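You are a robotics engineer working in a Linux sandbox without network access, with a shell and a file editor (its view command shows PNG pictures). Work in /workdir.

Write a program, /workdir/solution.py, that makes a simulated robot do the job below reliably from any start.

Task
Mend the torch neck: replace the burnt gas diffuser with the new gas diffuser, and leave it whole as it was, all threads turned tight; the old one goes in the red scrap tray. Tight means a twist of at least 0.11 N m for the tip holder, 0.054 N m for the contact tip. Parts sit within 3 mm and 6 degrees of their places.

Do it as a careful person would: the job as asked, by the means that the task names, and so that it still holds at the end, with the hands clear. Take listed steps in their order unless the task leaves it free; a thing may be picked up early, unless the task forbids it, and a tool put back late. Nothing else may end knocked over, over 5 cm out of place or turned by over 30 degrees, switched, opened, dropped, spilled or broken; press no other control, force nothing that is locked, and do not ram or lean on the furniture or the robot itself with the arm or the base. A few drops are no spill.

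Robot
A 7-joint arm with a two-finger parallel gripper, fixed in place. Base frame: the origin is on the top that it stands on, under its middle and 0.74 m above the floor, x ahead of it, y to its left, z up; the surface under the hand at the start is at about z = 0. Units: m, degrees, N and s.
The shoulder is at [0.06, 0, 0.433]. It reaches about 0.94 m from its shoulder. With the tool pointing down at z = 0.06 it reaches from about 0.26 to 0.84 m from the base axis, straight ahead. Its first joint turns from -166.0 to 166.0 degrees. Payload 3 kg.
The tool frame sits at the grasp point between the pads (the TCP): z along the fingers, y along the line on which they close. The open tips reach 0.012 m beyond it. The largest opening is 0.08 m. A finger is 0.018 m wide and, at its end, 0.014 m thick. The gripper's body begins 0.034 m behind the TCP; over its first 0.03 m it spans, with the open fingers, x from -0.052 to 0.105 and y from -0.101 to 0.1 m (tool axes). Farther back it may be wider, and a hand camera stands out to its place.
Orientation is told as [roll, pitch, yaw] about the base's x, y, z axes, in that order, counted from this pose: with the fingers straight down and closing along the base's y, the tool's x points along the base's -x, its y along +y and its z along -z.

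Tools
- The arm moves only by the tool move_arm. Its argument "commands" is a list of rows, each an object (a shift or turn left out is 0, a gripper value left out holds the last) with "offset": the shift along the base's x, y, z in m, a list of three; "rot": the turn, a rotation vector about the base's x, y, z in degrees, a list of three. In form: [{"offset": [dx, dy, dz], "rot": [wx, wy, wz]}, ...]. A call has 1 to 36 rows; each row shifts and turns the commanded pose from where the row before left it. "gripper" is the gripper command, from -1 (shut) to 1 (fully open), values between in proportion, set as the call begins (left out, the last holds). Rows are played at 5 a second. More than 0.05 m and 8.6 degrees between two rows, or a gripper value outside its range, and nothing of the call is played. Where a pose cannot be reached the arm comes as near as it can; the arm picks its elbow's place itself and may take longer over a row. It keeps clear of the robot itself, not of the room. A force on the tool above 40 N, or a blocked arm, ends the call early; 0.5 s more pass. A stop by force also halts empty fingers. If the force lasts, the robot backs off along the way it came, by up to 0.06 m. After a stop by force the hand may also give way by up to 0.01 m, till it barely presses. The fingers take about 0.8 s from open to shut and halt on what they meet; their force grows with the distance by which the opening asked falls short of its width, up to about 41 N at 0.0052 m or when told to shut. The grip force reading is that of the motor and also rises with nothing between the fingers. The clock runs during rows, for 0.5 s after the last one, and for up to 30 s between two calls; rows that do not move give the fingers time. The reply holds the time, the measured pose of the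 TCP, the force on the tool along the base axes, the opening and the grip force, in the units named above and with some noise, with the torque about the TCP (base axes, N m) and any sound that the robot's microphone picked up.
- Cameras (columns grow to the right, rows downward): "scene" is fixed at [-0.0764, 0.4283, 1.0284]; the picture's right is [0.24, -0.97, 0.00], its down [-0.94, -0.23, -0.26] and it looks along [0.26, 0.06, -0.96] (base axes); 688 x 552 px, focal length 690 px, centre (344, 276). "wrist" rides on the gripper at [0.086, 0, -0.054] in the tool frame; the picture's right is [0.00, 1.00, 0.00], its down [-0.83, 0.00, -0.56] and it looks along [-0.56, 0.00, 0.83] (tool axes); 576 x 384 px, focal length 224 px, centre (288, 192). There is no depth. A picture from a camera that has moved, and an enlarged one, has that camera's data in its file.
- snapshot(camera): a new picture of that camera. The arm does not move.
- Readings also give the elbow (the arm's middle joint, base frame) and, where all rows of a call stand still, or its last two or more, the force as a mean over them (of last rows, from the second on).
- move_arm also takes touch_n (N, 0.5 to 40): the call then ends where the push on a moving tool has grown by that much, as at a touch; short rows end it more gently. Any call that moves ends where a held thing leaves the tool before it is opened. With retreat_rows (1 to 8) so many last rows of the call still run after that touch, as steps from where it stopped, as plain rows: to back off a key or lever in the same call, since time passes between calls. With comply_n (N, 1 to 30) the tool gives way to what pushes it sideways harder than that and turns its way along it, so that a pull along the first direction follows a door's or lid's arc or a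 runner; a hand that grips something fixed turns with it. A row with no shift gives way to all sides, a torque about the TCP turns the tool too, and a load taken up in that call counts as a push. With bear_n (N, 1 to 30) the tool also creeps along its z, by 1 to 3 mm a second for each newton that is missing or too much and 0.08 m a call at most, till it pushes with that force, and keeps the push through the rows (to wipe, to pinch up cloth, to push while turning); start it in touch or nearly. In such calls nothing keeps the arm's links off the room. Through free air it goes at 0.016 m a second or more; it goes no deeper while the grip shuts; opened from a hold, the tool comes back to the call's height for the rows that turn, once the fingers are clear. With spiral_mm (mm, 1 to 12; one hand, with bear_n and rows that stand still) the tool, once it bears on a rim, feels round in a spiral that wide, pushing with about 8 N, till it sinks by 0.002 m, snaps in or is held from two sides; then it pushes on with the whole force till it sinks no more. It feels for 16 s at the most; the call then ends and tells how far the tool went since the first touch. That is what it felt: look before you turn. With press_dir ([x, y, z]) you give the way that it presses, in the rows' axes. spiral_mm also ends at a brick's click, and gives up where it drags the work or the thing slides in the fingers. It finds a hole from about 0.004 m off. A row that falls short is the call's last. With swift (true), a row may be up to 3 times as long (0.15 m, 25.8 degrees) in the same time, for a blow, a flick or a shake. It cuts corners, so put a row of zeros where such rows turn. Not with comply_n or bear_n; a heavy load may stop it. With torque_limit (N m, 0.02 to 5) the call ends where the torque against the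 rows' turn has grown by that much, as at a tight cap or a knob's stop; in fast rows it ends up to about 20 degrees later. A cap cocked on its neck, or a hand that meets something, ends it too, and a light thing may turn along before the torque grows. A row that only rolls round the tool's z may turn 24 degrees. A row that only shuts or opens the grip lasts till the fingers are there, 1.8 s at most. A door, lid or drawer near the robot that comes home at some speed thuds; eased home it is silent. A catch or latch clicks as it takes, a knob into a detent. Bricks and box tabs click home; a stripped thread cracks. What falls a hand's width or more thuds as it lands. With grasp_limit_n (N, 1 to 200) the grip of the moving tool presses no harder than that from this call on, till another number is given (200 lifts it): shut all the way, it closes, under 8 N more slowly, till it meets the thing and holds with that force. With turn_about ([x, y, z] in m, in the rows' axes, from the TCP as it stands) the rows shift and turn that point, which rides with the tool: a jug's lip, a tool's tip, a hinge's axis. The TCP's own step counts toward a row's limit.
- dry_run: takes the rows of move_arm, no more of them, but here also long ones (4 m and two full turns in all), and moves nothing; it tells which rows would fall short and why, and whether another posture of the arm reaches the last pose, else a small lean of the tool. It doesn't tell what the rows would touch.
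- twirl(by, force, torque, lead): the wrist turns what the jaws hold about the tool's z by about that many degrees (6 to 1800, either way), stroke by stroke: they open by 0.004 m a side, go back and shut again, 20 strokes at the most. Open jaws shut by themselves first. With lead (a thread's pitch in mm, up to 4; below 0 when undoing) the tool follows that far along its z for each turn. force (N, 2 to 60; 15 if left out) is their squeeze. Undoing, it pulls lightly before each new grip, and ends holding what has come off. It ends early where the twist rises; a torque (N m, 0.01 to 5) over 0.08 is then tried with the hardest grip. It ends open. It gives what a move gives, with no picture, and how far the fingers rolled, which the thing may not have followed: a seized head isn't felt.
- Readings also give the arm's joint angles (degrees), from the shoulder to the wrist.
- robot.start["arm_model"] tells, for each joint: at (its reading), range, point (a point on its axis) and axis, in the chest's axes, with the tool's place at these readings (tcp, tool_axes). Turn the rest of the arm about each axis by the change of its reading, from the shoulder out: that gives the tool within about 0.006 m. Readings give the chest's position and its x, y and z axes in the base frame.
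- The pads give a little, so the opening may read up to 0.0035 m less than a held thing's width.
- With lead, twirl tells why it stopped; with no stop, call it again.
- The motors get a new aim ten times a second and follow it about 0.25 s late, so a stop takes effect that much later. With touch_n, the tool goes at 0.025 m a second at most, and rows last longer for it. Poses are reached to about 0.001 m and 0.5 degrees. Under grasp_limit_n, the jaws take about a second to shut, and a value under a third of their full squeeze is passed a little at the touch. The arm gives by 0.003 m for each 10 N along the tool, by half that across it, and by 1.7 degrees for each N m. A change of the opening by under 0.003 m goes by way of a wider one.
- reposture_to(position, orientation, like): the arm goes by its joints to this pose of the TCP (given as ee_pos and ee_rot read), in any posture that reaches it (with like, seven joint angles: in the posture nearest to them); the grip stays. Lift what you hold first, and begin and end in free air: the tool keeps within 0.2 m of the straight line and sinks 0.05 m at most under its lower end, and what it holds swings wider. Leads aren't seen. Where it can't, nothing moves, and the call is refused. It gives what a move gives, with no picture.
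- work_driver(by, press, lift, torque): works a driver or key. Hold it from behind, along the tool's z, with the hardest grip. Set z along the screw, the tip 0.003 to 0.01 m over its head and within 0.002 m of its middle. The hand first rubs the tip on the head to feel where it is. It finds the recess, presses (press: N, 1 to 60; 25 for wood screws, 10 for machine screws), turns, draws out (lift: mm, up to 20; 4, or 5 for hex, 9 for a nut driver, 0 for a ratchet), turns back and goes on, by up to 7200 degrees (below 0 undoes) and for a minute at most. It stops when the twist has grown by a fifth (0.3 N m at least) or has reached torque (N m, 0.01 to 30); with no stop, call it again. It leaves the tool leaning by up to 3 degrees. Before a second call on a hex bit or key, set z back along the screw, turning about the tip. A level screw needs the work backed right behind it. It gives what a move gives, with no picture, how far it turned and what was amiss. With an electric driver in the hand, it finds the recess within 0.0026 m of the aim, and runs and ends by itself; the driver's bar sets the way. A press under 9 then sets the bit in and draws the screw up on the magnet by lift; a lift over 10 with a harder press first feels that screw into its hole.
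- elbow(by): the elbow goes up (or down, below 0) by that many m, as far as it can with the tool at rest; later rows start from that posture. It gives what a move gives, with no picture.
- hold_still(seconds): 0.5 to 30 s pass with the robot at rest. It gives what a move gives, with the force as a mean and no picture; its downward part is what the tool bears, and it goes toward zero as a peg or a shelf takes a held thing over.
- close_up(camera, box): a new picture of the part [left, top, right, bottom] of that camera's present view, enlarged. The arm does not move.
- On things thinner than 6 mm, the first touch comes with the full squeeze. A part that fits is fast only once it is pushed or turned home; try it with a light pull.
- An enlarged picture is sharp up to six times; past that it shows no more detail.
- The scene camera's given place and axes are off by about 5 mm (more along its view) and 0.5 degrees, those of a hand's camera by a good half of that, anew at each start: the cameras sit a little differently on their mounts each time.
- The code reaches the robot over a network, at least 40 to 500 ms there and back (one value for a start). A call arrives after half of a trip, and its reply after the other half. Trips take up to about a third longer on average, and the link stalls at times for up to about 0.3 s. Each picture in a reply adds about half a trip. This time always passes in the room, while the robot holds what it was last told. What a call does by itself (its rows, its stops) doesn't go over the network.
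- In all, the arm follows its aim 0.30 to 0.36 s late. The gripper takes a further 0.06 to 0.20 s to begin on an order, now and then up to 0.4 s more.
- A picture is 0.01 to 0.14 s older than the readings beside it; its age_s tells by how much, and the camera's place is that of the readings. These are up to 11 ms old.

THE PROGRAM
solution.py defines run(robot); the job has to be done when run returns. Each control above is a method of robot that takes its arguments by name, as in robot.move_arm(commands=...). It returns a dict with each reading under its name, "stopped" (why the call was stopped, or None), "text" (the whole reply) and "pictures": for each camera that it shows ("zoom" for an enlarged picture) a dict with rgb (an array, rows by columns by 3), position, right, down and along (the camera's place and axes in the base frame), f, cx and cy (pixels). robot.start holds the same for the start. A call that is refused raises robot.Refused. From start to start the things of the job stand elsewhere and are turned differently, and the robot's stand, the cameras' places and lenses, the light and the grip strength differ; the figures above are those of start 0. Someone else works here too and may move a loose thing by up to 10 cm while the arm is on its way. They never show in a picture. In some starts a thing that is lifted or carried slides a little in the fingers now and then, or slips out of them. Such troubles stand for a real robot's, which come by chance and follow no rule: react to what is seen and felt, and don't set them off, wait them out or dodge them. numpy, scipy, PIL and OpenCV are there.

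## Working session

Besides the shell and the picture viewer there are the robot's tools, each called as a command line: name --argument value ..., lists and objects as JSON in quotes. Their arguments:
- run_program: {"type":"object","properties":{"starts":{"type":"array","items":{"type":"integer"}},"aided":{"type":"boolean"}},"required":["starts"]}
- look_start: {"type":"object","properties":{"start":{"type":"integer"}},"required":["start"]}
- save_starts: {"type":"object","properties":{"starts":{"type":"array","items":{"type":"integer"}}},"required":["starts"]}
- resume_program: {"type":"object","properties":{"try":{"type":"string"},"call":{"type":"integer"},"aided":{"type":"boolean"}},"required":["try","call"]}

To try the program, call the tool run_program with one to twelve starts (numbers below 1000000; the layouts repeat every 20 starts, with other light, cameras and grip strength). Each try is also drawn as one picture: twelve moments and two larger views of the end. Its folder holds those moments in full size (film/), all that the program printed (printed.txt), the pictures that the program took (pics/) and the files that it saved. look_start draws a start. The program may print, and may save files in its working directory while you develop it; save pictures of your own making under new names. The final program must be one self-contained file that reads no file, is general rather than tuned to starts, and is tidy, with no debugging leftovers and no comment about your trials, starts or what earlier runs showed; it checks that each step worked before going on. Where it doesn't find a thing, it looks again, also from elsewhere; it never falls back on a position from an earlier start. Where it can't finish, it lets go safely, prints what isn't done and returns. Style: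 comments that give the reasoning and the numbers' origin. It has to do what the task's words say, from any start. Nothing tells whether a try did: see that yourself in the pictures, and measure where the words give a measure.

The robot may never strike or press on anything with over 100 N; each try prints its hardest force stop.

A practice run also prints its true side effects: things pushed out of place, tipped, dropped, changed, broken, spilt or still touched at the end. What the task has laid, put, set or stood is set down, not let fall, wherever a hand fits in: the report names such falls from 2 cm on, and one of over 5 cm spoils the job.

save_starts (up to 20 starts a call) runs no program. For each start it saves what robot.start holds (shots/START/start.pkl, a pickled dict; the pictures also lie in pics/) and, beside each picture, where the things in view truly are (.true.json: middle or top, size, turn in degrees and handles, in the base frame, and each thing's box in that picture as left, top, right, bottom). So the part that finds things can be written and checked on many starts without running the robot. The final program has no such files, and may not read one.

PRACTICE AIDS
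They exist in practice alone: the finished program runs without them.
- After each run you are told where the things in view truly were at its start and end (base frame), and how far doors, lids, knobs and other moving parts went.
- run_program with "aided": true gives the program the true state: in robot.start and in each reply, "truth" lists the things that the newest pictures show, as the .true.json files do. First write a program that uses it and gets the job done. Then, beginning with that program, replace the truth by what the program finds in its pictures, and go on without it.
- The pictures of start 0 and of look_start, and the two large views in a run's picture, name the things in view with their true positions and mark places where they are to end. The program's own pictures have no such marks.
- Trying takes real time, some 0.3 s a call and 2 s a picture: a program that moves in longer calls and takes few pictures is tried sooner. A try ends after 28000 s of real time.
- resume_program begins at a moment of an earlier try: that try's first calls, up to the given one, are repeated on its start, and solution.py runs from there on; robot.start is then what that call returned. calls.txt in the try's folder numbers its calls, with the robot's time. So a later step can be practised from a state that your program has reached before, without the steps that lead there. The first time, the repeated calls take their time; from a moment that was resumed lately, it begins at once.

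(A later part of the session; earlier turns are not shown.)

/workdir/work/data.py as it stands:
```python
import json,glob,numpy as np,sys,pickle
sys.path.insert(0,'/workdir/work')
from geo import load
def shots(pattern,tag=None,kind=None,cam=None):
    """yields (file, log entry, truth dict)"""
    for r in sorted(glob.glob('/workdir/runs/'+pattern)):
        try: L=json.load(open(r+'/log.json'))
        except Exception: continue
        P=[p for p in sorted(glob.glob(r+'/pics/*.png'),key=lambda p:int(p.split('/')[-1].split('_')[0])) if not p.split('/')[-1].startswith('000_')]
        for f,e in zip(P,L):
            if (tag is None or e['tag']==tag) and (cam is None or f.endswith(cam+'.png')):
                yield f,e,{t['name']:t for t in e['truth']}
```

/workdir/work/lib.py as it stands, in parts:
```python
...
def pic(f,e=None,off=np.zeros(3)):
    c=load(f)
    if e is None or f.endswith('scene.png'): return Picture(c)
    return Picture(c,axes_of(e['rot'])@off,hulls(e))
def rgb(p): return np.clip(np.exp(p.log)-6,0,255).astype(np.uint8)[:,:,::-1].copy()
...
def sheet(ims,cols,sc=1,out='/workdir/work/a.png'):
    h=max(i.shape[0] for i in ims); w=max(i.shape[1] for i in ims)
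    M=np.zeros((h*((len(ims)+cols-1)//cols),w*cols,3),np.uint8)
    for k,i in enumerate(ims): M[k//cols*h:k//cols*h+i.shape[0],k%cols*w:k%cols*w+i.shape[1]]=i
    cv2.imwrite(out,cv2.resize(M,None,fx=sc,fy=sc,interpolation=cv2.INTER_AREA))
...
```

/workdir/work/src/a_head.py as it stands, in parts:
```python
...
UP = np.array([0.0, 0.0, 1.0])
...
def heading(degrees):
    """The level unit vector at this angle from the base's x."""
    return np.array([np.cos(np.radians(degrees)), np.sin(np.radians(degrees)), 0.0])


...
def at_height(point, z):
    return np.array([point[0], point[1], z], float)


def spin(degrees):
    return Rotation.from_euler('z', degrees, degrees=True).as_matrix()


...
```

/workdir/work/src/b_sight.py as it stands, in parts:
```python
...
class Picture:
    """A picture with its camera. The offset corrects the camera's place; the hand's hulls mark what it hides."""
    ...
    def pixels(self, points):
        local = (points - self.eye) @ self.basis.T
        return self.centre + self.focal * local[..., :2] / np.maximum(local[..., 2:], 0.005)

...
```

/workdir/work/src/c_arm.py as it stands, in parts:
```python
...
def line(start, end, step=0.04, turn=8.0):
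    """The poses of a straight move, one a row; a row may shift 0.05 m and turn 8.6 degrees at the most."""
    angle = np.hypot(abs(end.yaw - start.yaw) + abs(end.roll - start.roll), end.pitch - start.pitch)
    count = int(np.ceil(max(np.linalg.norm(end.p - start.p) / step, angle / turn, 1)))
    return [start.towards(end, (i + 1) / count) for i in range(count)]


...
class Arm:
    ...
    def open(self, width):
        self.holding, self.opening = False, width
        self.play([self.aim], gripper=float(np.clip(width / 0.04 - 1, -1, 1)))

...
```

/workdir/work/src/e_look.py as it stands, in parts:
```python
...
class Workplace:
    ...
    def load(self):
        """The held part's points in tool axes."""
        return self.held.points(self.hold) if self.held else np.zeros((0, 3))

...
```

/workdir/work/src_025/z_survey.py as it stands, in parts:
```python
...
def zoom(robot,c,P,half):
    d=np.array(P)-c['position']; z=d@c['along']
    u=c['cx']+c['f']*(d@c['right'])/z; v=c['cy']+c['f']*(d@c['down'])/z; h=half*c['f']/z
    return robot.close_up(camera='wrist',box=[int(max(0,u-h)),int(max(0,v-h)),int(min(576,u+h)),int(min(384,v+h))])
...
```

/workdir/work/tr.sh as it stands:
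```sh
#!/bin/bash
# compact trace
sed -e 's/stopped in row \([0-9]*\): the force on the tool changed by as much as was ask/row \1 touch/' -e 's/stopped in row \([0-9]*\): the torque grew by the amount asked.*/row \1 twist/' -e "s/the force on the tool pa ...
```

View /workdir/work/a.png

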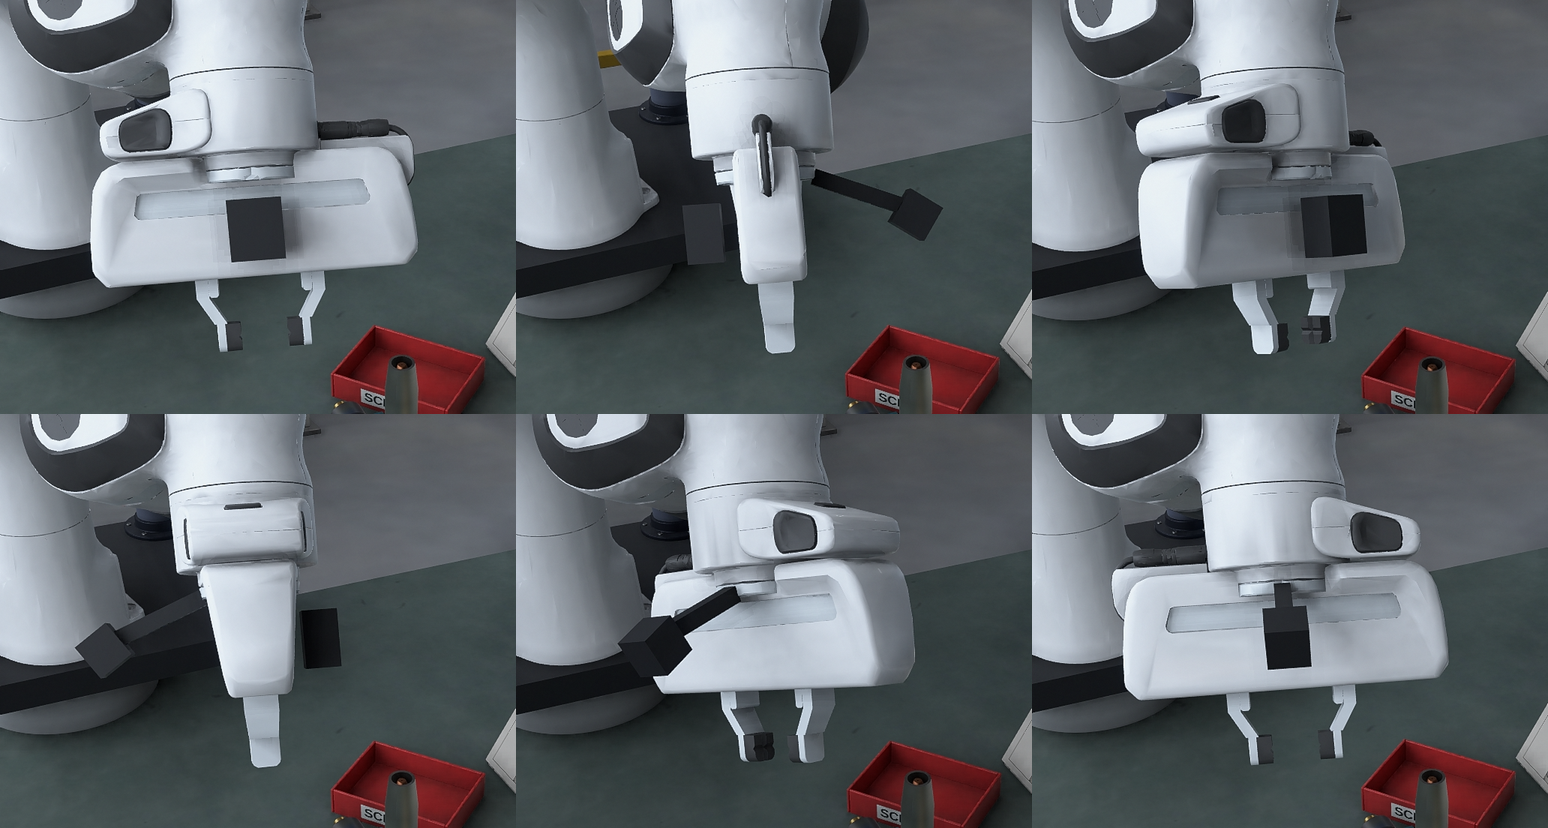

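```bash
cd /workdir && cat > work/t_handgeo.py <<'E'
import sys; sys.path.insert(0,'/workdir/work')
from lib import *
H=json.load(open('/workdir/runs/031_start2/hand.json')); F=sorted(glob.glob('/workdir/runs/031_start2/pics/*zoom.png'))
def rect(k,a,b,rng_a,rng_b,s=3500):
    p=Picture(load(F[k])); A=np.array(H[k]['A']); o=np.array(H[k]['p'])
    us=np.arange(*rng_a,1/s); vs=np.arange(*rng_b,1/s)
    P=o+us[None,:,None]*A[:,a]+vs[:,None,None]*A[:,b]
    px=p.pixels(P).astype(np.float32); im=cv2.remap(rgb(p),px,None,cv2.INTER_CUBIC)
    for u in np.arange(-.2,.2,.01):
        x=int((u-us[0])*s); cv2.line(im,(x,0),(x,im.shape[0]),(0,0,255) if abs(round(u*100))%5==0 else (0,200,255),1) if abs(round(u*100))%2==0 or abs(round(u*100))%5==0 else None
    for v in np.arange(-.3,.1,.01):
        y=int((v-vs[0])*s); cv2.line(im,(0,y),(im.shape[1],y),(0,0,255) if abs(round(v*100))%5==0 else (0,200,255),1) if abs(round(v*100))%2==0 or abs(round(v*100))%5==0 else None
    return im
sheet([rect(1,0,2,(-.11,.11),(-.22,.02)),rect(6,1,2,(-.11,.11),(-.22,.02))],2)
E
python work/t_handgeo.py
```

```text
(no output)
```

View /workdir/work/a.png

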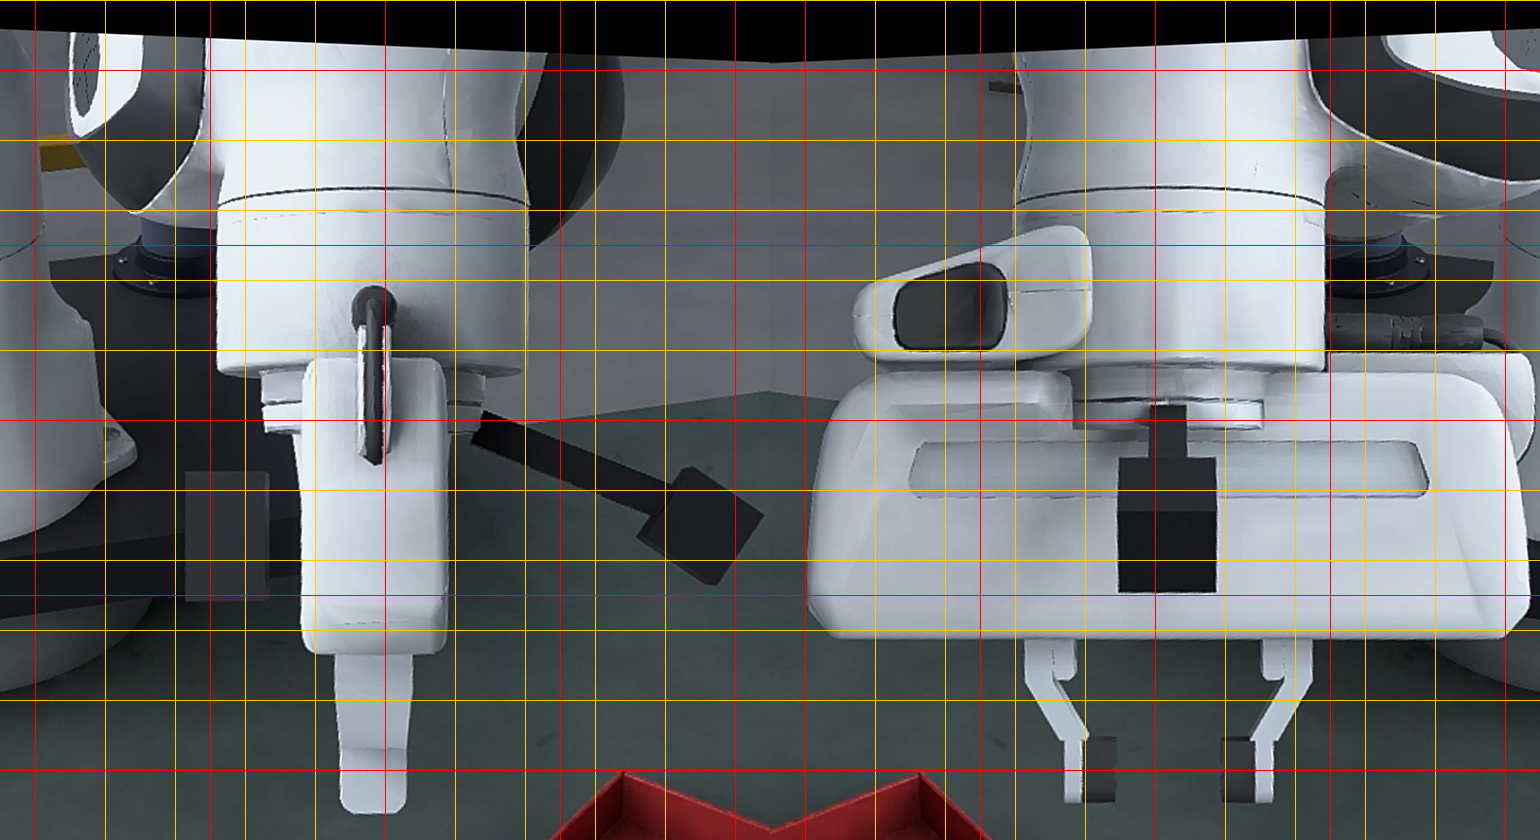

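```bash
cd /workdir && cat > work/t_torchgeo.py <<'E'
import sys; sys.path.insert(0,'/workdir/work')
from lib import *
def rect(p,o,a,b,ra,rb,s=3500):
    us=np.arange(*ra,1/s); vs=np.arange(*rb,1/s)[::-1]
    P=o+us[None,:,None]*a+vs[:,None,None]*b
    im=cv2.remap(rgb(p),p.pixels(P).astype(np.float32),None,cv2.INTER_CUBIC)
    for k in range(-20,30):
        c=(0,0,255) if k%5==0 else (0,200,255)
        if k%5==0 or 1:
            x=int((k/100-us[0])*s); y=int((vs[0]-k/100)*s); o2=im.copy(); cv2.line(o2,(x,0),(x,im.shape[0]),c,1); cv2.line(o2,(0,y),(im.shape[1],y),c,1); im=cv2.addWeighted(im,.6,o2,.4,0)
    return im
C=[]
for f,e,t in shots('0[23]*',cam='wrist'):
    if 'teal' not in e.get('places',{}) or 'err' not in e or not np.any(e['err']): continue
    T=e['places']['teal']; c=json.load(open(f[:-4]+'.json')); 
    p=load(f); l=(np.array(p['position'])-at_height(T,0))@spin(T[2]); q=(at_height(T,.07)+.04*heading(T[2])-p['position']); fw=q@np.array(p['along'])/np.linalg.norm(q)
    if fw>.75: C.append((l,f,e))
side=sorted([c for c in C if abs(c[0][1])>.1 and abs(c[0][0]-.04)<.06],key=lambda c:c[0][2]/abs(c[0][1]))[:2]
top=sorted([c for c in C if c[0][2]>.15],key=lambda c:np.hypot(c[0][0]-.06,c[0][1])+c[0][2]*.3)[:2]
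ims=[]
for l,f,e in side:
    print(l,f); T=e['places']['teal']; ims.append(rect(pic(f,e,np.array(e['err'])),at_height(T,0),heading(T[2]),UP,(-.05,.16),(-.005,.15)))
for l,f,e in top:
    print(l,f); T=e['places']['teal']; ims.append(rect(pic(f,e,np.array(e['err'])),at_height(T,.04),heading(T[2]),heading(T[2]+90),(-.05,.16),(-.06,.06)))
sheet(ims,2)
E
python work/t_torchgeo.py
```

```text
[ 0.0632 -0.233   0.1129] /workdir/runs/025_start3/pics/330_wrist.png
[-0.0127 -0.1905  0.1143] /workdir/runs/030_start15/pics/312_wrist.png
[ 0.0857 -0.0007  0.2347] /workdir/runs/030_start2/pics/267_wrist.png
[0.0854 0.0156 0.234 ] /workdir/runs/028_start2/pics/207_wrist.png
```

View /workdir/work/a.png

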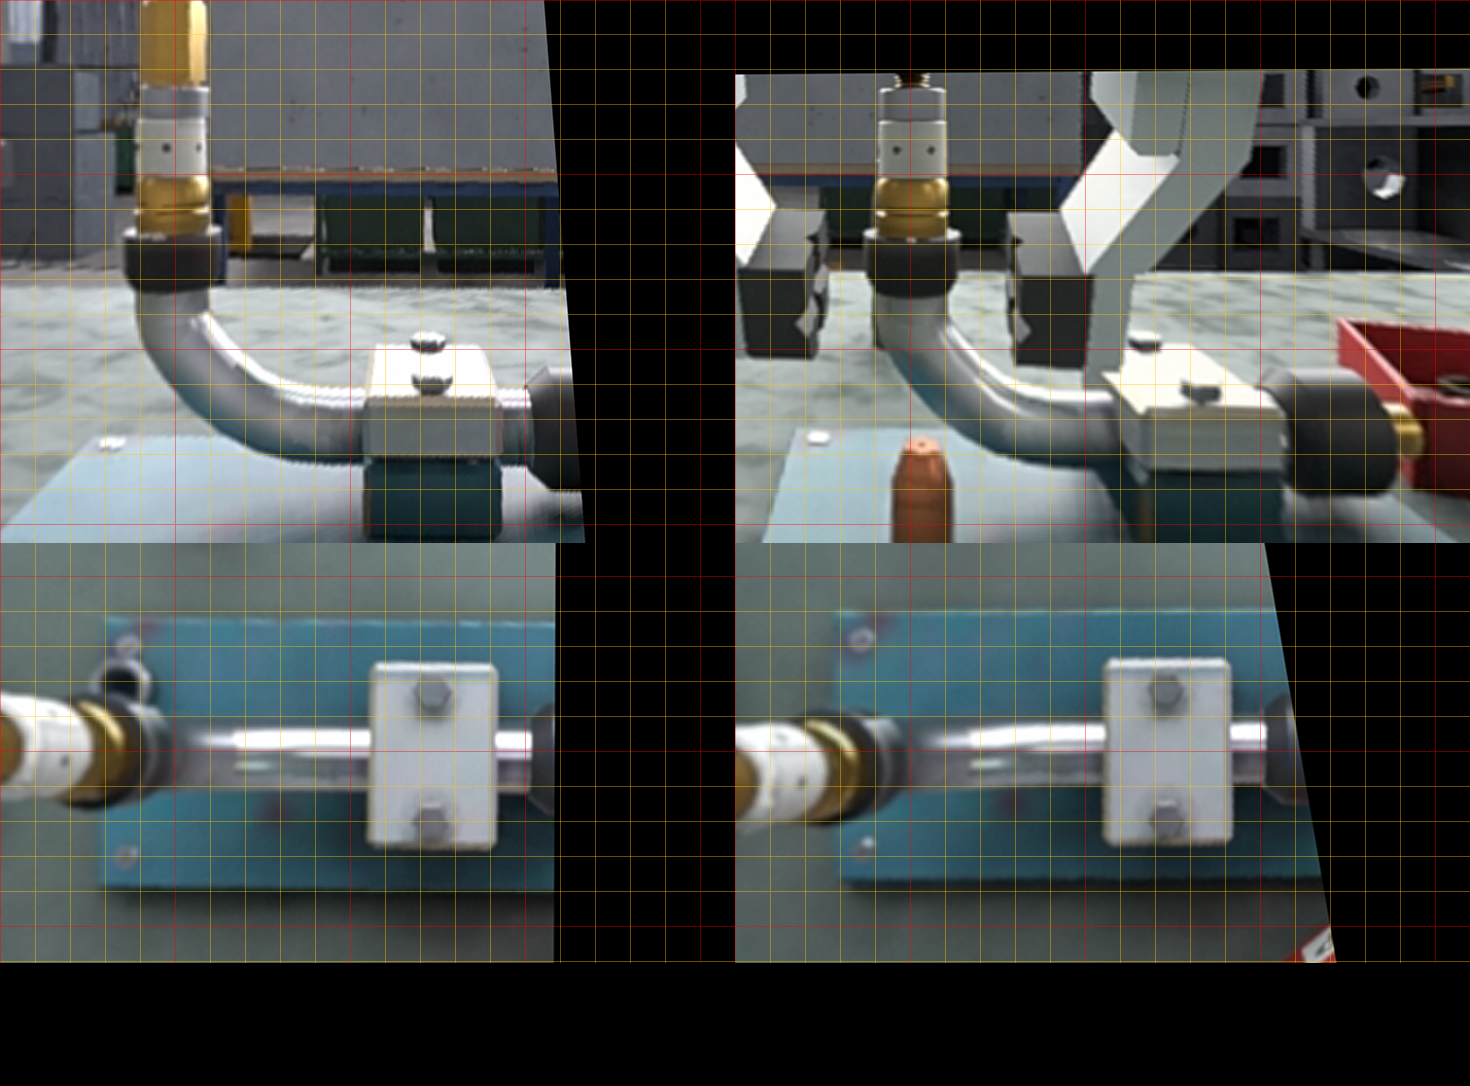

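```bash
cd /workdir && for s in 14 6 16; do echo "=== $s"; work/tr.sh runs/030_start$s | grep -v "^    ! .*\(twist\)" | awk '/FORCED DROP \(.nozzle/{p=1} p' | head -32 | cut -c1-260; done
```

```text
=== 14
   FORCED DROP ('nozzle', 'thread_on') [0.1907, 0.5491, 0.2919]
   SLID nozzle [-50.3 -10.3 238.9] tilt 66 w 0.0 557.4
    ! 266 {} 557.4 [0.1907, 0.5491, 0.2919] [0.0, -0.1, 160.4] F [0.4, 0.2, -0.1] Tz -0.06 w 0.0 the held thing left the tool  []
   TROUBLE in thread_on it slipped out of the fingers []
[268 t=562.4 pic47] search:nozzle
     seen nozzle False [0.1903 0.5493 0.2223]  err None 0.13 0.17 ([0.146, 0.576, 0.032], 66)
     seen nozzle True [0.1014 0.5496 0.0133] [0.8491 0.5283 0.    ] err [ -3.4  -0.7 -18.7] S12 L54 tw39 b250 S9 L39 S11 L35 S12 L42 S1 L28 S10 L35 S18 L26 S12 L55 tw38 b258 S10 L35 S16 L37 S0 L41 S16 L40 S12 L40 S14 L20 S13 L36 S
[305 t=670.6 pic74] take_from_bench:nozzle
   TROUBLE in take_from_bench the hand cannot get there []
[307 t=718.2 pic74] take_from_bench:nozzle
   TROUBLE in take_from_bench the hand cannot get there []
[309 t=720.6 pic74] take_from_bench:nozzle
   TROUBLE in take_from_bench the hand cannot get there []
[311 t=723.0 pic74] take_from_bench:nozzle
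   TROUBLE in take_from_bench the hand cannot get there []
[313 t=725.4 pic74] take_from_bench:nozzle
   TROUBLE in take_from_bench the hand cannot get there []
[315 t=728.0 pic74] take_from_bench:nozzle
   TROUBLE in take_from_bench the hand cannot get there []
[317 t=730.5 pic74] take_from_bench:nozzle
   TROUBLE in take_from_bench the hand cannot get there []
[319 t=732.7 pic74] take_from_bench:nozzle
   TROUBLE in take_from_bench the hand cannot get there []
[321 t=734.9 pic74] take_from_bench:nozzle
   TROUBLE in take_from_bench the hand cannot get there []
[323 t=737.2 pic74] take_from_bench:nozzle
   TROUBLE in take_from_bench the hand cannot get there []
[325 t=739.4 pic74] take_from_bench:nozzle
   TROUBLE in take_from_bench the hand cannot get there []
[327 t=741.7 pic74] take_from_bench:nozzle
   TROUBLE in take_from_bench the hand cannot get there []
[329 t=744.0 pic74] take_from_bench:nozzle
=== 6
   FORCED DROP ('nozzle', 'park') [0.0278, 0.4603, 0.294]
   MOVED new gas diffuser [0.098, 0.32, 0.008] [0.087, 0.312, 0.008] 0 89.5
   SLID nozzle [ 50.5 122.  259.6] tilt 90 w 0.0 89.5
    ! 39 {} 89.5 [0.0278, 0.4603, 0.294] [-0.1, 0.3, -165.3] F [0.3, -0.7, 0.6] Tz 0.03 w 0.0 the held thing left the tool  []
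   TROUBLE in park it slipped out of the fingers []
[41 t=94.9 pic12] search:nozzle
     seen nozzle True [0.0824 0.3981 0.0133] [ 0.5377 -0.8431  0.    ] err [-0.5  1.2 -0.7] S24 L33 S20 L61 tw44 b142 S19 L62 tw43 b156 S17 L43 S13 L38 S6 L26 S11 L39 S6 L33 S26 L32 S23 L66 tw39 b148 ([0.109, 0.356, 0.014], 90)
[57 t=155.0 pic24] take_from_torch:tip holder
[63 t=173.3 pic24] unscrew:tip holder
    ! 78 {'gripper': -1.0, 'grasp_limit_n': 200} 212.1 [0.1901, 0.3998, 0.1552] [-0.1, 0.2, 0.3] F [-0.5, -2.1, 0.2] Tz 0.01 w 0.0147 stopped in row 1: FORCE40
    ! 100 {'gripper': -1.0, 'grasp_limit_n': 200} 262.0 [0.1903, 0.3999, 0.1579] [-0.2, 0.1, 0.2] F [0.4, -0.1, -0.6] Tz -0.02 w 0.015 stopped in row 1: FORCE40
[106 t=273.4 pic24] park:tip holder
     hold 0.69 slide 0.5 swing 2
    ! 110 {'touch_n': 3} 285.3 [0.0286, 0.54, 0.0278] [0.1, 0.2, -119.6] F [-0.5, 0.1, 1.2] Tz 0.03 w 0.015 row 24 touch  []
     seen tip holder True [0.0287 0.54   0.    ]  err [-0.3  0.   0. ] S75 tw33 b73 L32 
[114 t=288.7 pic27] take_from_torch:spatter ring
     grip [0.1901, 0.4003, 0.13] [-0.2, -0.2, -119.5]
[123 t=310.5 pic27] park:spatter ring
     hold 0.65 slide 0.5 swing 0
    ! 127 {'touch_n': 3} 322.4 [-0.0692, 0.4, 0.0137] [0.0, -0.2, -119.6] F [-0.2, -0.2, 0.4] Tz -0.03 w 0.0178 row 25 touch  []
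     seen spatter ring True [-0.0694  0.4009  0.    ]  err [-0.4  0.9 -0.5] S67 tw36 b144 L49 tw48 b141 
[131 t=325.7 pic30] take_from_torch:burnt diffuser
     grip [0.1901, 0.4011, 0.1143] [0.0, -0.2, -119.6]
[140 t=348.0 pic30] scrap:burnt diffuser
    ! 146 {'touch_n': 3} 372.9 [0.2269, 0.6652, 0.0183] [0.0, -0.2, -119.6] F [-0.4, -0.8, 0.4] Tz 0.02 w 0.0183 row 25 touch  []
     seen burnt diffuser True [0.2264 0.665  0.004 ]  err [0.4 1.  0. ] S71 tw51 b71 L51 tw50 b81 
[150 t=376.2 pic33] take_from_bench:nozzle
   TROUBLE in take_from_bench the hand cannot get there []
[153 t=395.3 pic33] take_from_bench:nozzle
   TROUBLE in take_from_bench the hand cannot get there []
[156 t=411.1 pic33] take_from_bench:nozzle
   TROUBLE in take_from_bench the hand cannot get there []
=== 16
   FORCED DROP ('nozzle', 'park') [0.4463, 0.344, 0.2783]
   SLID nozzle [ 96.8  66.  114.8] tilt 2 w 0.0 73.9
    ! 42 {} 73.9 [0.4463, 0.344, 0.2783] [0.0, 0.0, 164.8] F [0.0, 0.9, -0.3] Tz 0.02 w 0.0 the held thing left the tool  []
   TROUBLE in park it slipped out of the fingers []
[44 t=78.8 pic15] search:nozzle
     seen nozzle True [0.5925 0.372  0.0193] [-0.7122 -0.702   0.    ] err [  36.    82.9 -123.7] S25 L27 S19 L35 S21 L32 S13 L35 S23 L47 tw28 b105 S6 L34 S19 L38 S2 L46 tw16 b65 S20 L37 S25 L26 S22 L32 S26 L30 S13 L35 S22 L48 tw3
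[92 t=202.4 pic55] take_from_torch:tip holder
     width 0.0266
   TROUBLE in take_from_torch the jaws did not get the tip holder []
[100 t=251.7 pic55] search:tip holder
     seen tip holder False [0.5227 0.2541 0.125 ]  err None 0.23 0.20 ([0.523, 0.255, 0.138], 0)
     seen tip holder True [0.814  0.278  0.0086] [-0.7612 -0.6485  0.    ] err [ 281.1   14.5 -129.4] S31 L47 tw57 b255? S41 L48 tw67 b226? S29 L38 S36 L42 S35 L43 S35 L44 S33 L48 tw67 b239? S23 L39 S30 L46 tw57 b228? S33 L47 tw64
[167 t=356.7 pic110] take_from_torch:spatter ring
    ! 170 {} 390.5 [0.5441, 0.2689, 0.1943] [-1.4, 3.4, 135.3] F [-0.5, -1.2, 2.8] Tz -0.01 w 0.0256 stopped in row 8: the force on the tool passed its limit at 44 N (the  snap []
   TROUBLE in take_from_torch the force on the hand was too high []
[172 t=393.6 pic110] take_from_torch:spatter ring
    ! 175 {} 396.2 [0.5299, 0.2599, 0.1938] [-0.8, 0.5, 135.4] F [-1.6, -0.9, 4.7] Tz -0.04 w 0.0299 stopped in row 4: the force on the tool passed its limit at 62 N (the   []
   TROUBLE in take_from_torch the force on the hand was too high []
[177 t=400.0 pic110] take_from_torch:spatter ring
    ! 181 {'touch_n': 8} 404.4 [0.5234, 0.2547, 0.147] [-0.3, 0.2, 135.4] F [-0.3, 0.4, 1.2] Tz 0.01 w 0.0301 row 6 touche  []
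   TROUBLE in take_from_torch the fingers met something over the spatter ring []
[183 t=407.4 pic110] search:spatter ring
     seen spatter ring False [0.5227 0.2541 0.116 ]  err None 0.10 0.04 ([0.523, 0.255, 0.121], 0)
     seen spatter ring True [0.395  0.2043 0.0095] [ 0.9935 -0.1137  0.    ] err [-123.5  -51.2 -111.5] S23 L50 tw57 b245?? S24 L38 S28 L64 tw56 b241? S27 L51 tw64 b221?? S26 L65 tw55 b230? S29 L51 tw63 b224?? S27 L50 tw58 b248?? 
[249 t=494.0 pic164] take_from_torch:burnt diffuser
    ! 252 {} 517.9 [0.5418, 0.2711, 0.1943] [-1.4, 2.3, 135.1] F [-0.3, 0.3, 4.0] Tz -0.03 w 0.0262 stopped in row 8: the force on the tool passed its limit at 44 N (the   []
   TROUBLE in take_from_torch the force on the hand was too high []
[254 t=520.8 pic164] take_from_torch:burnt diffuser
    ! 257 {} 523.5 [0.529, 0.2608, 0.1935] [-0.4, 0.7, 135.3] F [0.1, -0.4, 5.2] Tz 0.02 w 0.0298 stopped in row 4: the force on the tool passed its limit at 72 N (the   []
   TROUBLE in take_from_torch the force on the hand was too high []
[259 t=527.0 pic164] take_from_torch:burnt diffuser
    ! 263 {'touch_n': 8} 531.5 [0.5241, 0.2547, 0.1472] [-0.4, 0.2, 135.2] F [-0.5, -0.5, 1.0] Tz -0.01 w 0.0297 row 6 touche  []
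```

```bash
cd /workdir && for s in 5 7 17 4; do echo "=== $s"; work/tr.sh runs/030_start$s | grep -A9 "FORCED DROP\|left the tool;" | cut -c1-240 | head -36; done
```

```text
=== 5
   FORCED DROP ('tip holder', 'park') [-0.0011, 0.54, 0.2099]
    ! 96 {} 196.0 [-0.0011, 0.54, 0.2099] [0.1, -0.2, -119.4] F [0.4, 0.3, -0.5] Tz -0.02 w 0.0 the held thing left the tool  []
   TROUBLE in park it slipped out of the fingers []
[99 t=203.0 pic18] search:tip holder
   MOVED tip holder [0.24, 0.4, 0.138] [0.1, 0.48, 0.013] 0 205.8
     seen tip holder True [0.098  0.4816 0.    ]  err [-2.   1.6  0. ] S66 tw44 b89 L20 
[103 t=205.8 pic20] take_from_torch:spatter ring
     grip [0.2382, 0.4001, 0.13] [0.0, 0.2, -119.9]
[112 t=224.2 pic20] park:spatter ring
     hold 0.66 slide 0.2 swing 0
--
   FORCED DROP ('new diffuser', 'thread_on') [0.2387, 0.3988, 0.1989]
   SLID new diffuser [ 291.3 -302.6  185.7] tilt 90 w 0.0002 331.9
    ! 153 {} 331.9 [0.2387, 0.3988, 0.1989] [-0.2, 0.3, 119.8] F [0.4, 0.3, -0.5] Tz 0.0 w 0.0002 the held thing left the tool  []
   TROUBLE in thread_on it slipped out of the fingers []
[156 t=338.9 pic30] search:new diffuser
     seen new diffuser False [0.2387 0.3989 0.1851]  err None 0.39 0.48 ([0.647, 0.296, 0.01], 90)
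     seen new diffuser True [0.2068 0.1238 0.0234] [0.9991 0.0414 0.    ] err [-432.2 -171.8   13.4] S24 L60 tw49 b217? S25 L38 S25 L53 tw69 b214?? S68 L46 tw47 b112 S25 L61 tw69 b161?? S27 L68 tw50 b132? S25 L54 tw69 b210?? S25 L
[222 t=428.2 pic84] take_from_bench:new diffuser
     seen new diffuser False [0.2068 0.1238 0.0234] [0.9991 0.0414 0.    ] err None S27 L54 tw73 b131?? S23 L47 tw55 b140?? S18 L49 tw57 b203?? S19 L52 tw63 b199?? S27 L51 tw73 b142?? ([0.647, 0.296, 0.01], 90)
   TROUBLE in take_from_bench the new diffuser is not where it was []
=== 7
   FORCED DROP ('tip holder', 'park') [0.1606, 0.3886, 0.2129]
    ! 97 {} 216.3 [0.1606, 0.3886, 0.2129] [0.0, 0.1, -120.2] F [-0.4, 0.0, 0.7] Tz -0.05 w 0.0001 the held thing left the tool  []
   TROUBLE in park it slipped out of the fingers []
[100 t=224.1 pic18] search:tip holder
   MOVED tip holder [0.24, 0.5, 0.138] [0.219, 0.471, 0.021] 0 227.8
     seen tip holder True [0.2203 0.4713 0.006 ]  err [ 1.3  0.3 -2. ] S64 tw49 b99 L33 S32 L44 S32 L44 S28 L33 S31 L43 S27 L30 S25 L45 tw46 b259? S34 L46 tw70 b239? S32 L46 tw65 b240? S21 L46 tw36 b191 S29 L41 S19 L32 S58 tw42 b8
[128 t=273.3 pic42] take_from_torch:spatter ring
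     grip [0.2403, 0.5007, 0.1294] [-0.3, 0.0, 60.0]
[137 t=319.7 pic42] park:spatter ring
     hold 0.65 slide 0.0 swing 0
--
   FORCED DROP ('spatter ring', 'thread_on') [0.2411, 0.4985, 0.1978]
   SLID spatter ring [ 78.3 -11.6 183.9] tilt 0 w 0.0003 464.6
    ! 197 {} 464.6 [0.2411, 0.4985, 0.1978] [-0.1, 0.0, 40.1] F [1.0, -0.1, -0.2] Tz -0.01 w 0.0003 the held thing left the tool  []
   TROUBLE in thread_on it slipped out of the fingers []
[200 t=472.7 pic55] search:spatter ring
     seen spatter ring False [0.2412 0.4986 0.1844]  err None 0.50 0.46 ([0.189, 0.439, 0.005], 0)
     seen spatter ring True [0.1883 0.4378 0.    ]  err [-0.7 -1.2 -0.5] S76 tw75 b189 L37 
[212 t=484.8 pic61] take_from_bench:tip holder
   TROUBLE in take_from_bench the hand cannot get there []
[214 t=508.7 pic61] take_from_bench:tip holder
=== 17
   FORCED DROP ('tip holder', 'park') [0.399, 0.3994, 0.1783]
    ! 92 {} 206.0 [0.399, 0.3994, 0.1783] [-0.2, -0.3, -119.9] F [-0.9, 0.6, 0.0] Tz -0.06 w 0.0001 the held thing left the tool  []
   TROUBLE in park it slipped out of the fingers []
[95 t=213.5 pic15] search:tip holder
   MOVED tip holder [0.24, 0.4, 0.138] [0.375, 0.421, 0.009] 95 216.6
     seen tip holder True [0.3685 0.4094 0.0086] [0.2883 0.9575 0.    ] err [-2.7  0.8 -0.4] S30 L53 tw59 b123 S28 L33 S28 L30 S21 L42 S26 L72 tw59 b142 ([0.375, 0.421, 0.009], 95)
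[103 t=216.6 pic21] take_from_torch:spatter ring
     grip [0.2397, 0.3998, 0.1306] [0.0, 0.0, -120.2]
[112 t=251.0 pic21] park:spatter ring
     hold 0.60 slide 0.5 swing 0
--
   FORCED DROP ('new diffuser', 'thread_on') [0.2403, 0.4017, 0.1933]
   SLID new diffuser [-40.9  31.8 180. ] tilt 0 w 0.0 352.8
    ! 151 {} 352.8 [0.2403, 0.4017, 0.1933] [0.0, 0.0, -120.2] F [-0.2, -0.4, -0.5] Tz -0.01 w 0.0 the held thing left the tool  []
   TROUBLE in thread_on it slipped out of the fingers []
[154 t=360.2 pic29] search:new diffuser
     seen new diffuser False [0.2401 0.4014 0.18  ]  err None 0.43 0.41 ([0.247, 0.35, 0.008], 0)
     seen new diffuser True [0.246  0.3528 0.    ]  err [-1.   2.8  0. ] S85 tw64 b241 L54 tw38 b177 
[166 t=371.4 pic35] take_from_bench:new diffuser
   TROUBLE in take_from_bench the hand cannot get there []
[168 t=385.6 pic35] take_from_bench:new diffuser
=== 4
   FORCED DROP ('nozzle', 'park') [0.1134, 0.4837, 0.2962]
   SLID nozzle [  4.3  18.3 261.9] tilt 90 w 0.0001 77.3
    ! 39 {} 77.3 [0.1134, 0.4837, 0.2962] [0.2, 0.1, -165.2] F [-0.1, 0.1, -0.4] Tz -0.02 w 0.0001 the held thing left the tool  []
   TROUBLE in park it slipped out of the fingers []
[41 t=82.5 pic12] search:nozzle
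     seen nozzle True [0.16   0.4952 0.0133] [-0.8101 -0.5863  0.    ] err [-1.3  0.7 -0.7] S26 L17 S22 L36 S25 L36 S25 L49 tw26 b72 S9 L64 tw41 b248 S13 L38 S9 L37 S-1 L44 S13 L36 S29 L25 S21 L42 S21 L38 S9 L62 tw38 b213 S21 L47 
[65 t=133.2 pic32] take_from_torch:tip holder
[71 t=184.8 pic32] unscrew:tip holder
[108 t=267.6 pic32] park:tip holder
    ! 109 dry_run {}    ['would fall short: row 11 (row 11: joint 3, 7 at its end (1 is at the shoulder); short by 0.013 m and 1.0 degrees; another posture of the arm reaches the last pose)']
    ! 111 {} 272.3 [0.3809, 0.4205, 0.1782] [-0.4, -0.6, -140.9] F [0.6, -1.1, 0.0] Tz 0.01 w 0.0001 stopped in row 9: the held thing left the tool; the commanded pose is  thud []
   TROUBLE in park it slipped out of the fingers []
[114 t=279.5 pic32] search:tip holder
   MOVED tip holder [0.24, 0.5, 0.138] [0.294, 0.506, 0.01] 98 282.4
     seen tip holder True [0.2915 0.4939 0.0086] [0.1305 0.9914 0.    ] err [-0.8  0.8 -1.4] S27 L35 S31 L36 S28 L31 S26 L33 S23 L68 tw55 b142 ([0.294, 0.506, 0.01], 98)
[122 t=282.4 pic38] take_from_torch:spatter ring
     grip [0.2381, 0.4999, 0.1304] [0.0, 0.1, -134.9]
[131 t=310.5 pic38] park:spatter ring
    ! 132 dry_run {}    ['would fall short: row 11, 12 (row 11: joint 3, 7 at its end (1 is at the shoulder); short by 0.024 m and 1.0 degrees; another posture of the arm reaches the last pose)']
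     hold 0.73 slide 0.7 swing 0
--
   FORCED DROP ('burnt diffuser', 'scrap') [0.2081, 0.5397, 0.2082]
    ! 151 {} 356.2 [0.2081, 0.5397, 0.2082] [-0.2, -0.1, 140.9] F [0.0, 0.6, 0.1] Tz 0.0 w 0.0 the held thing left the tool  []
   TROUBLE in scrap it slipped out of the fingers []
[154 t=363.4 pic41] search:burnt diffuser
   MOVED burnt gas diffuser [0.24, 0.5, 0.108] [0.175, 0.541, 0.008] 180 366.2
     seen burnt diffuser True [0.1746 0.5418 0.    ]  err [-0.4  0.8  0. ] S68 tw63 b91 L45 tw36 b85 ([0.175, 0.541, 0.008], 180)
[158 t=366.2 pic43] take_from_bench:nozzle
     seen nozzle True [0.1599 0.4933 0.0133] [-0.8094 -0.5872  0.    ] err [-1.3 -1.2 -0.7] S14 L58 tw43 b196 S14 L60 tw40 b196 S3 L37 S14 L60 tw38 b207 ([0.122, 0.466, 0.014], 90)
     grip [0.1047, 0.4528, 0.017] [0.2, 35.2, -144.0]
[171 t=405.6 pic48] park:nozzle
```

```bash
cd /workdir && cat > work/t_v.py <<'E'
import sys; sys.path.insert(0,'/workdir/work')
from lib import *
ims=[]
for r,tag,name in [('030_start14','search:nozzle','gas nozzle'),('030_start4','search:nozzle','gas nozzle'),('030_start6','search:nozzle','gas nozzle'),('030_start2','search:tip holder','tip holder'),('030_start7','search:tip holder','tip holder')]:
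    n=0
    for f,e,t in shots(r,tag,cam='zoom'):
        p=pic(f,e,np.array(e['err'])); c=np.array(t[name]['centre']); u=p.pixels(c)
        if np.abs(u-p.centre).max()<90 and p.eye[2]>.3 and n<3: ims.append(rgb(p)); n+=1
print(len(ims),ims[0].shape)
sheet(ims,4,.75)
E
python work/t_v.py
```

```text
3 (384, 576, 3)
```

View /workdir/work/a.png

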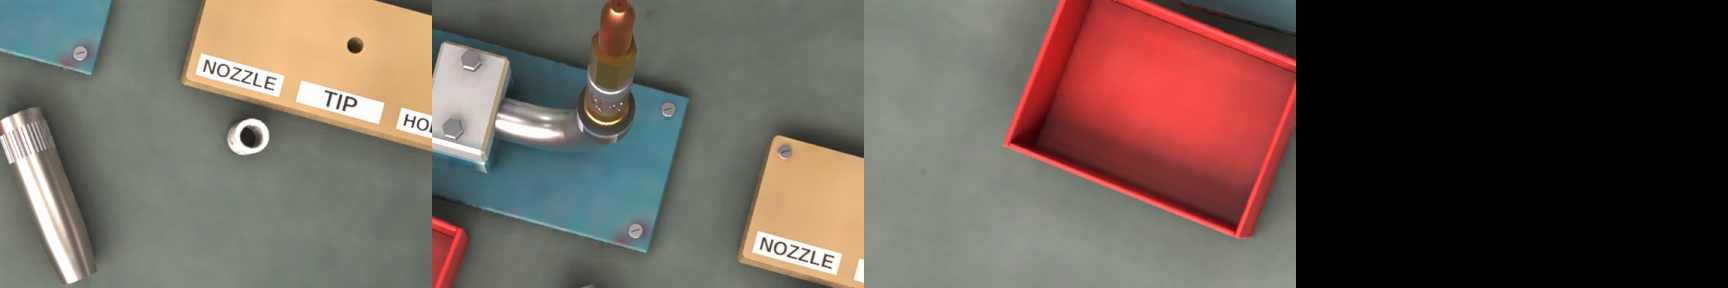

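```bash
cd /workdir && sed -i 's/u-p.centre/u-p.size\/2/' work/t_v.py && python work/t_v.py
```

```text
12 (384, 576, 3)
```

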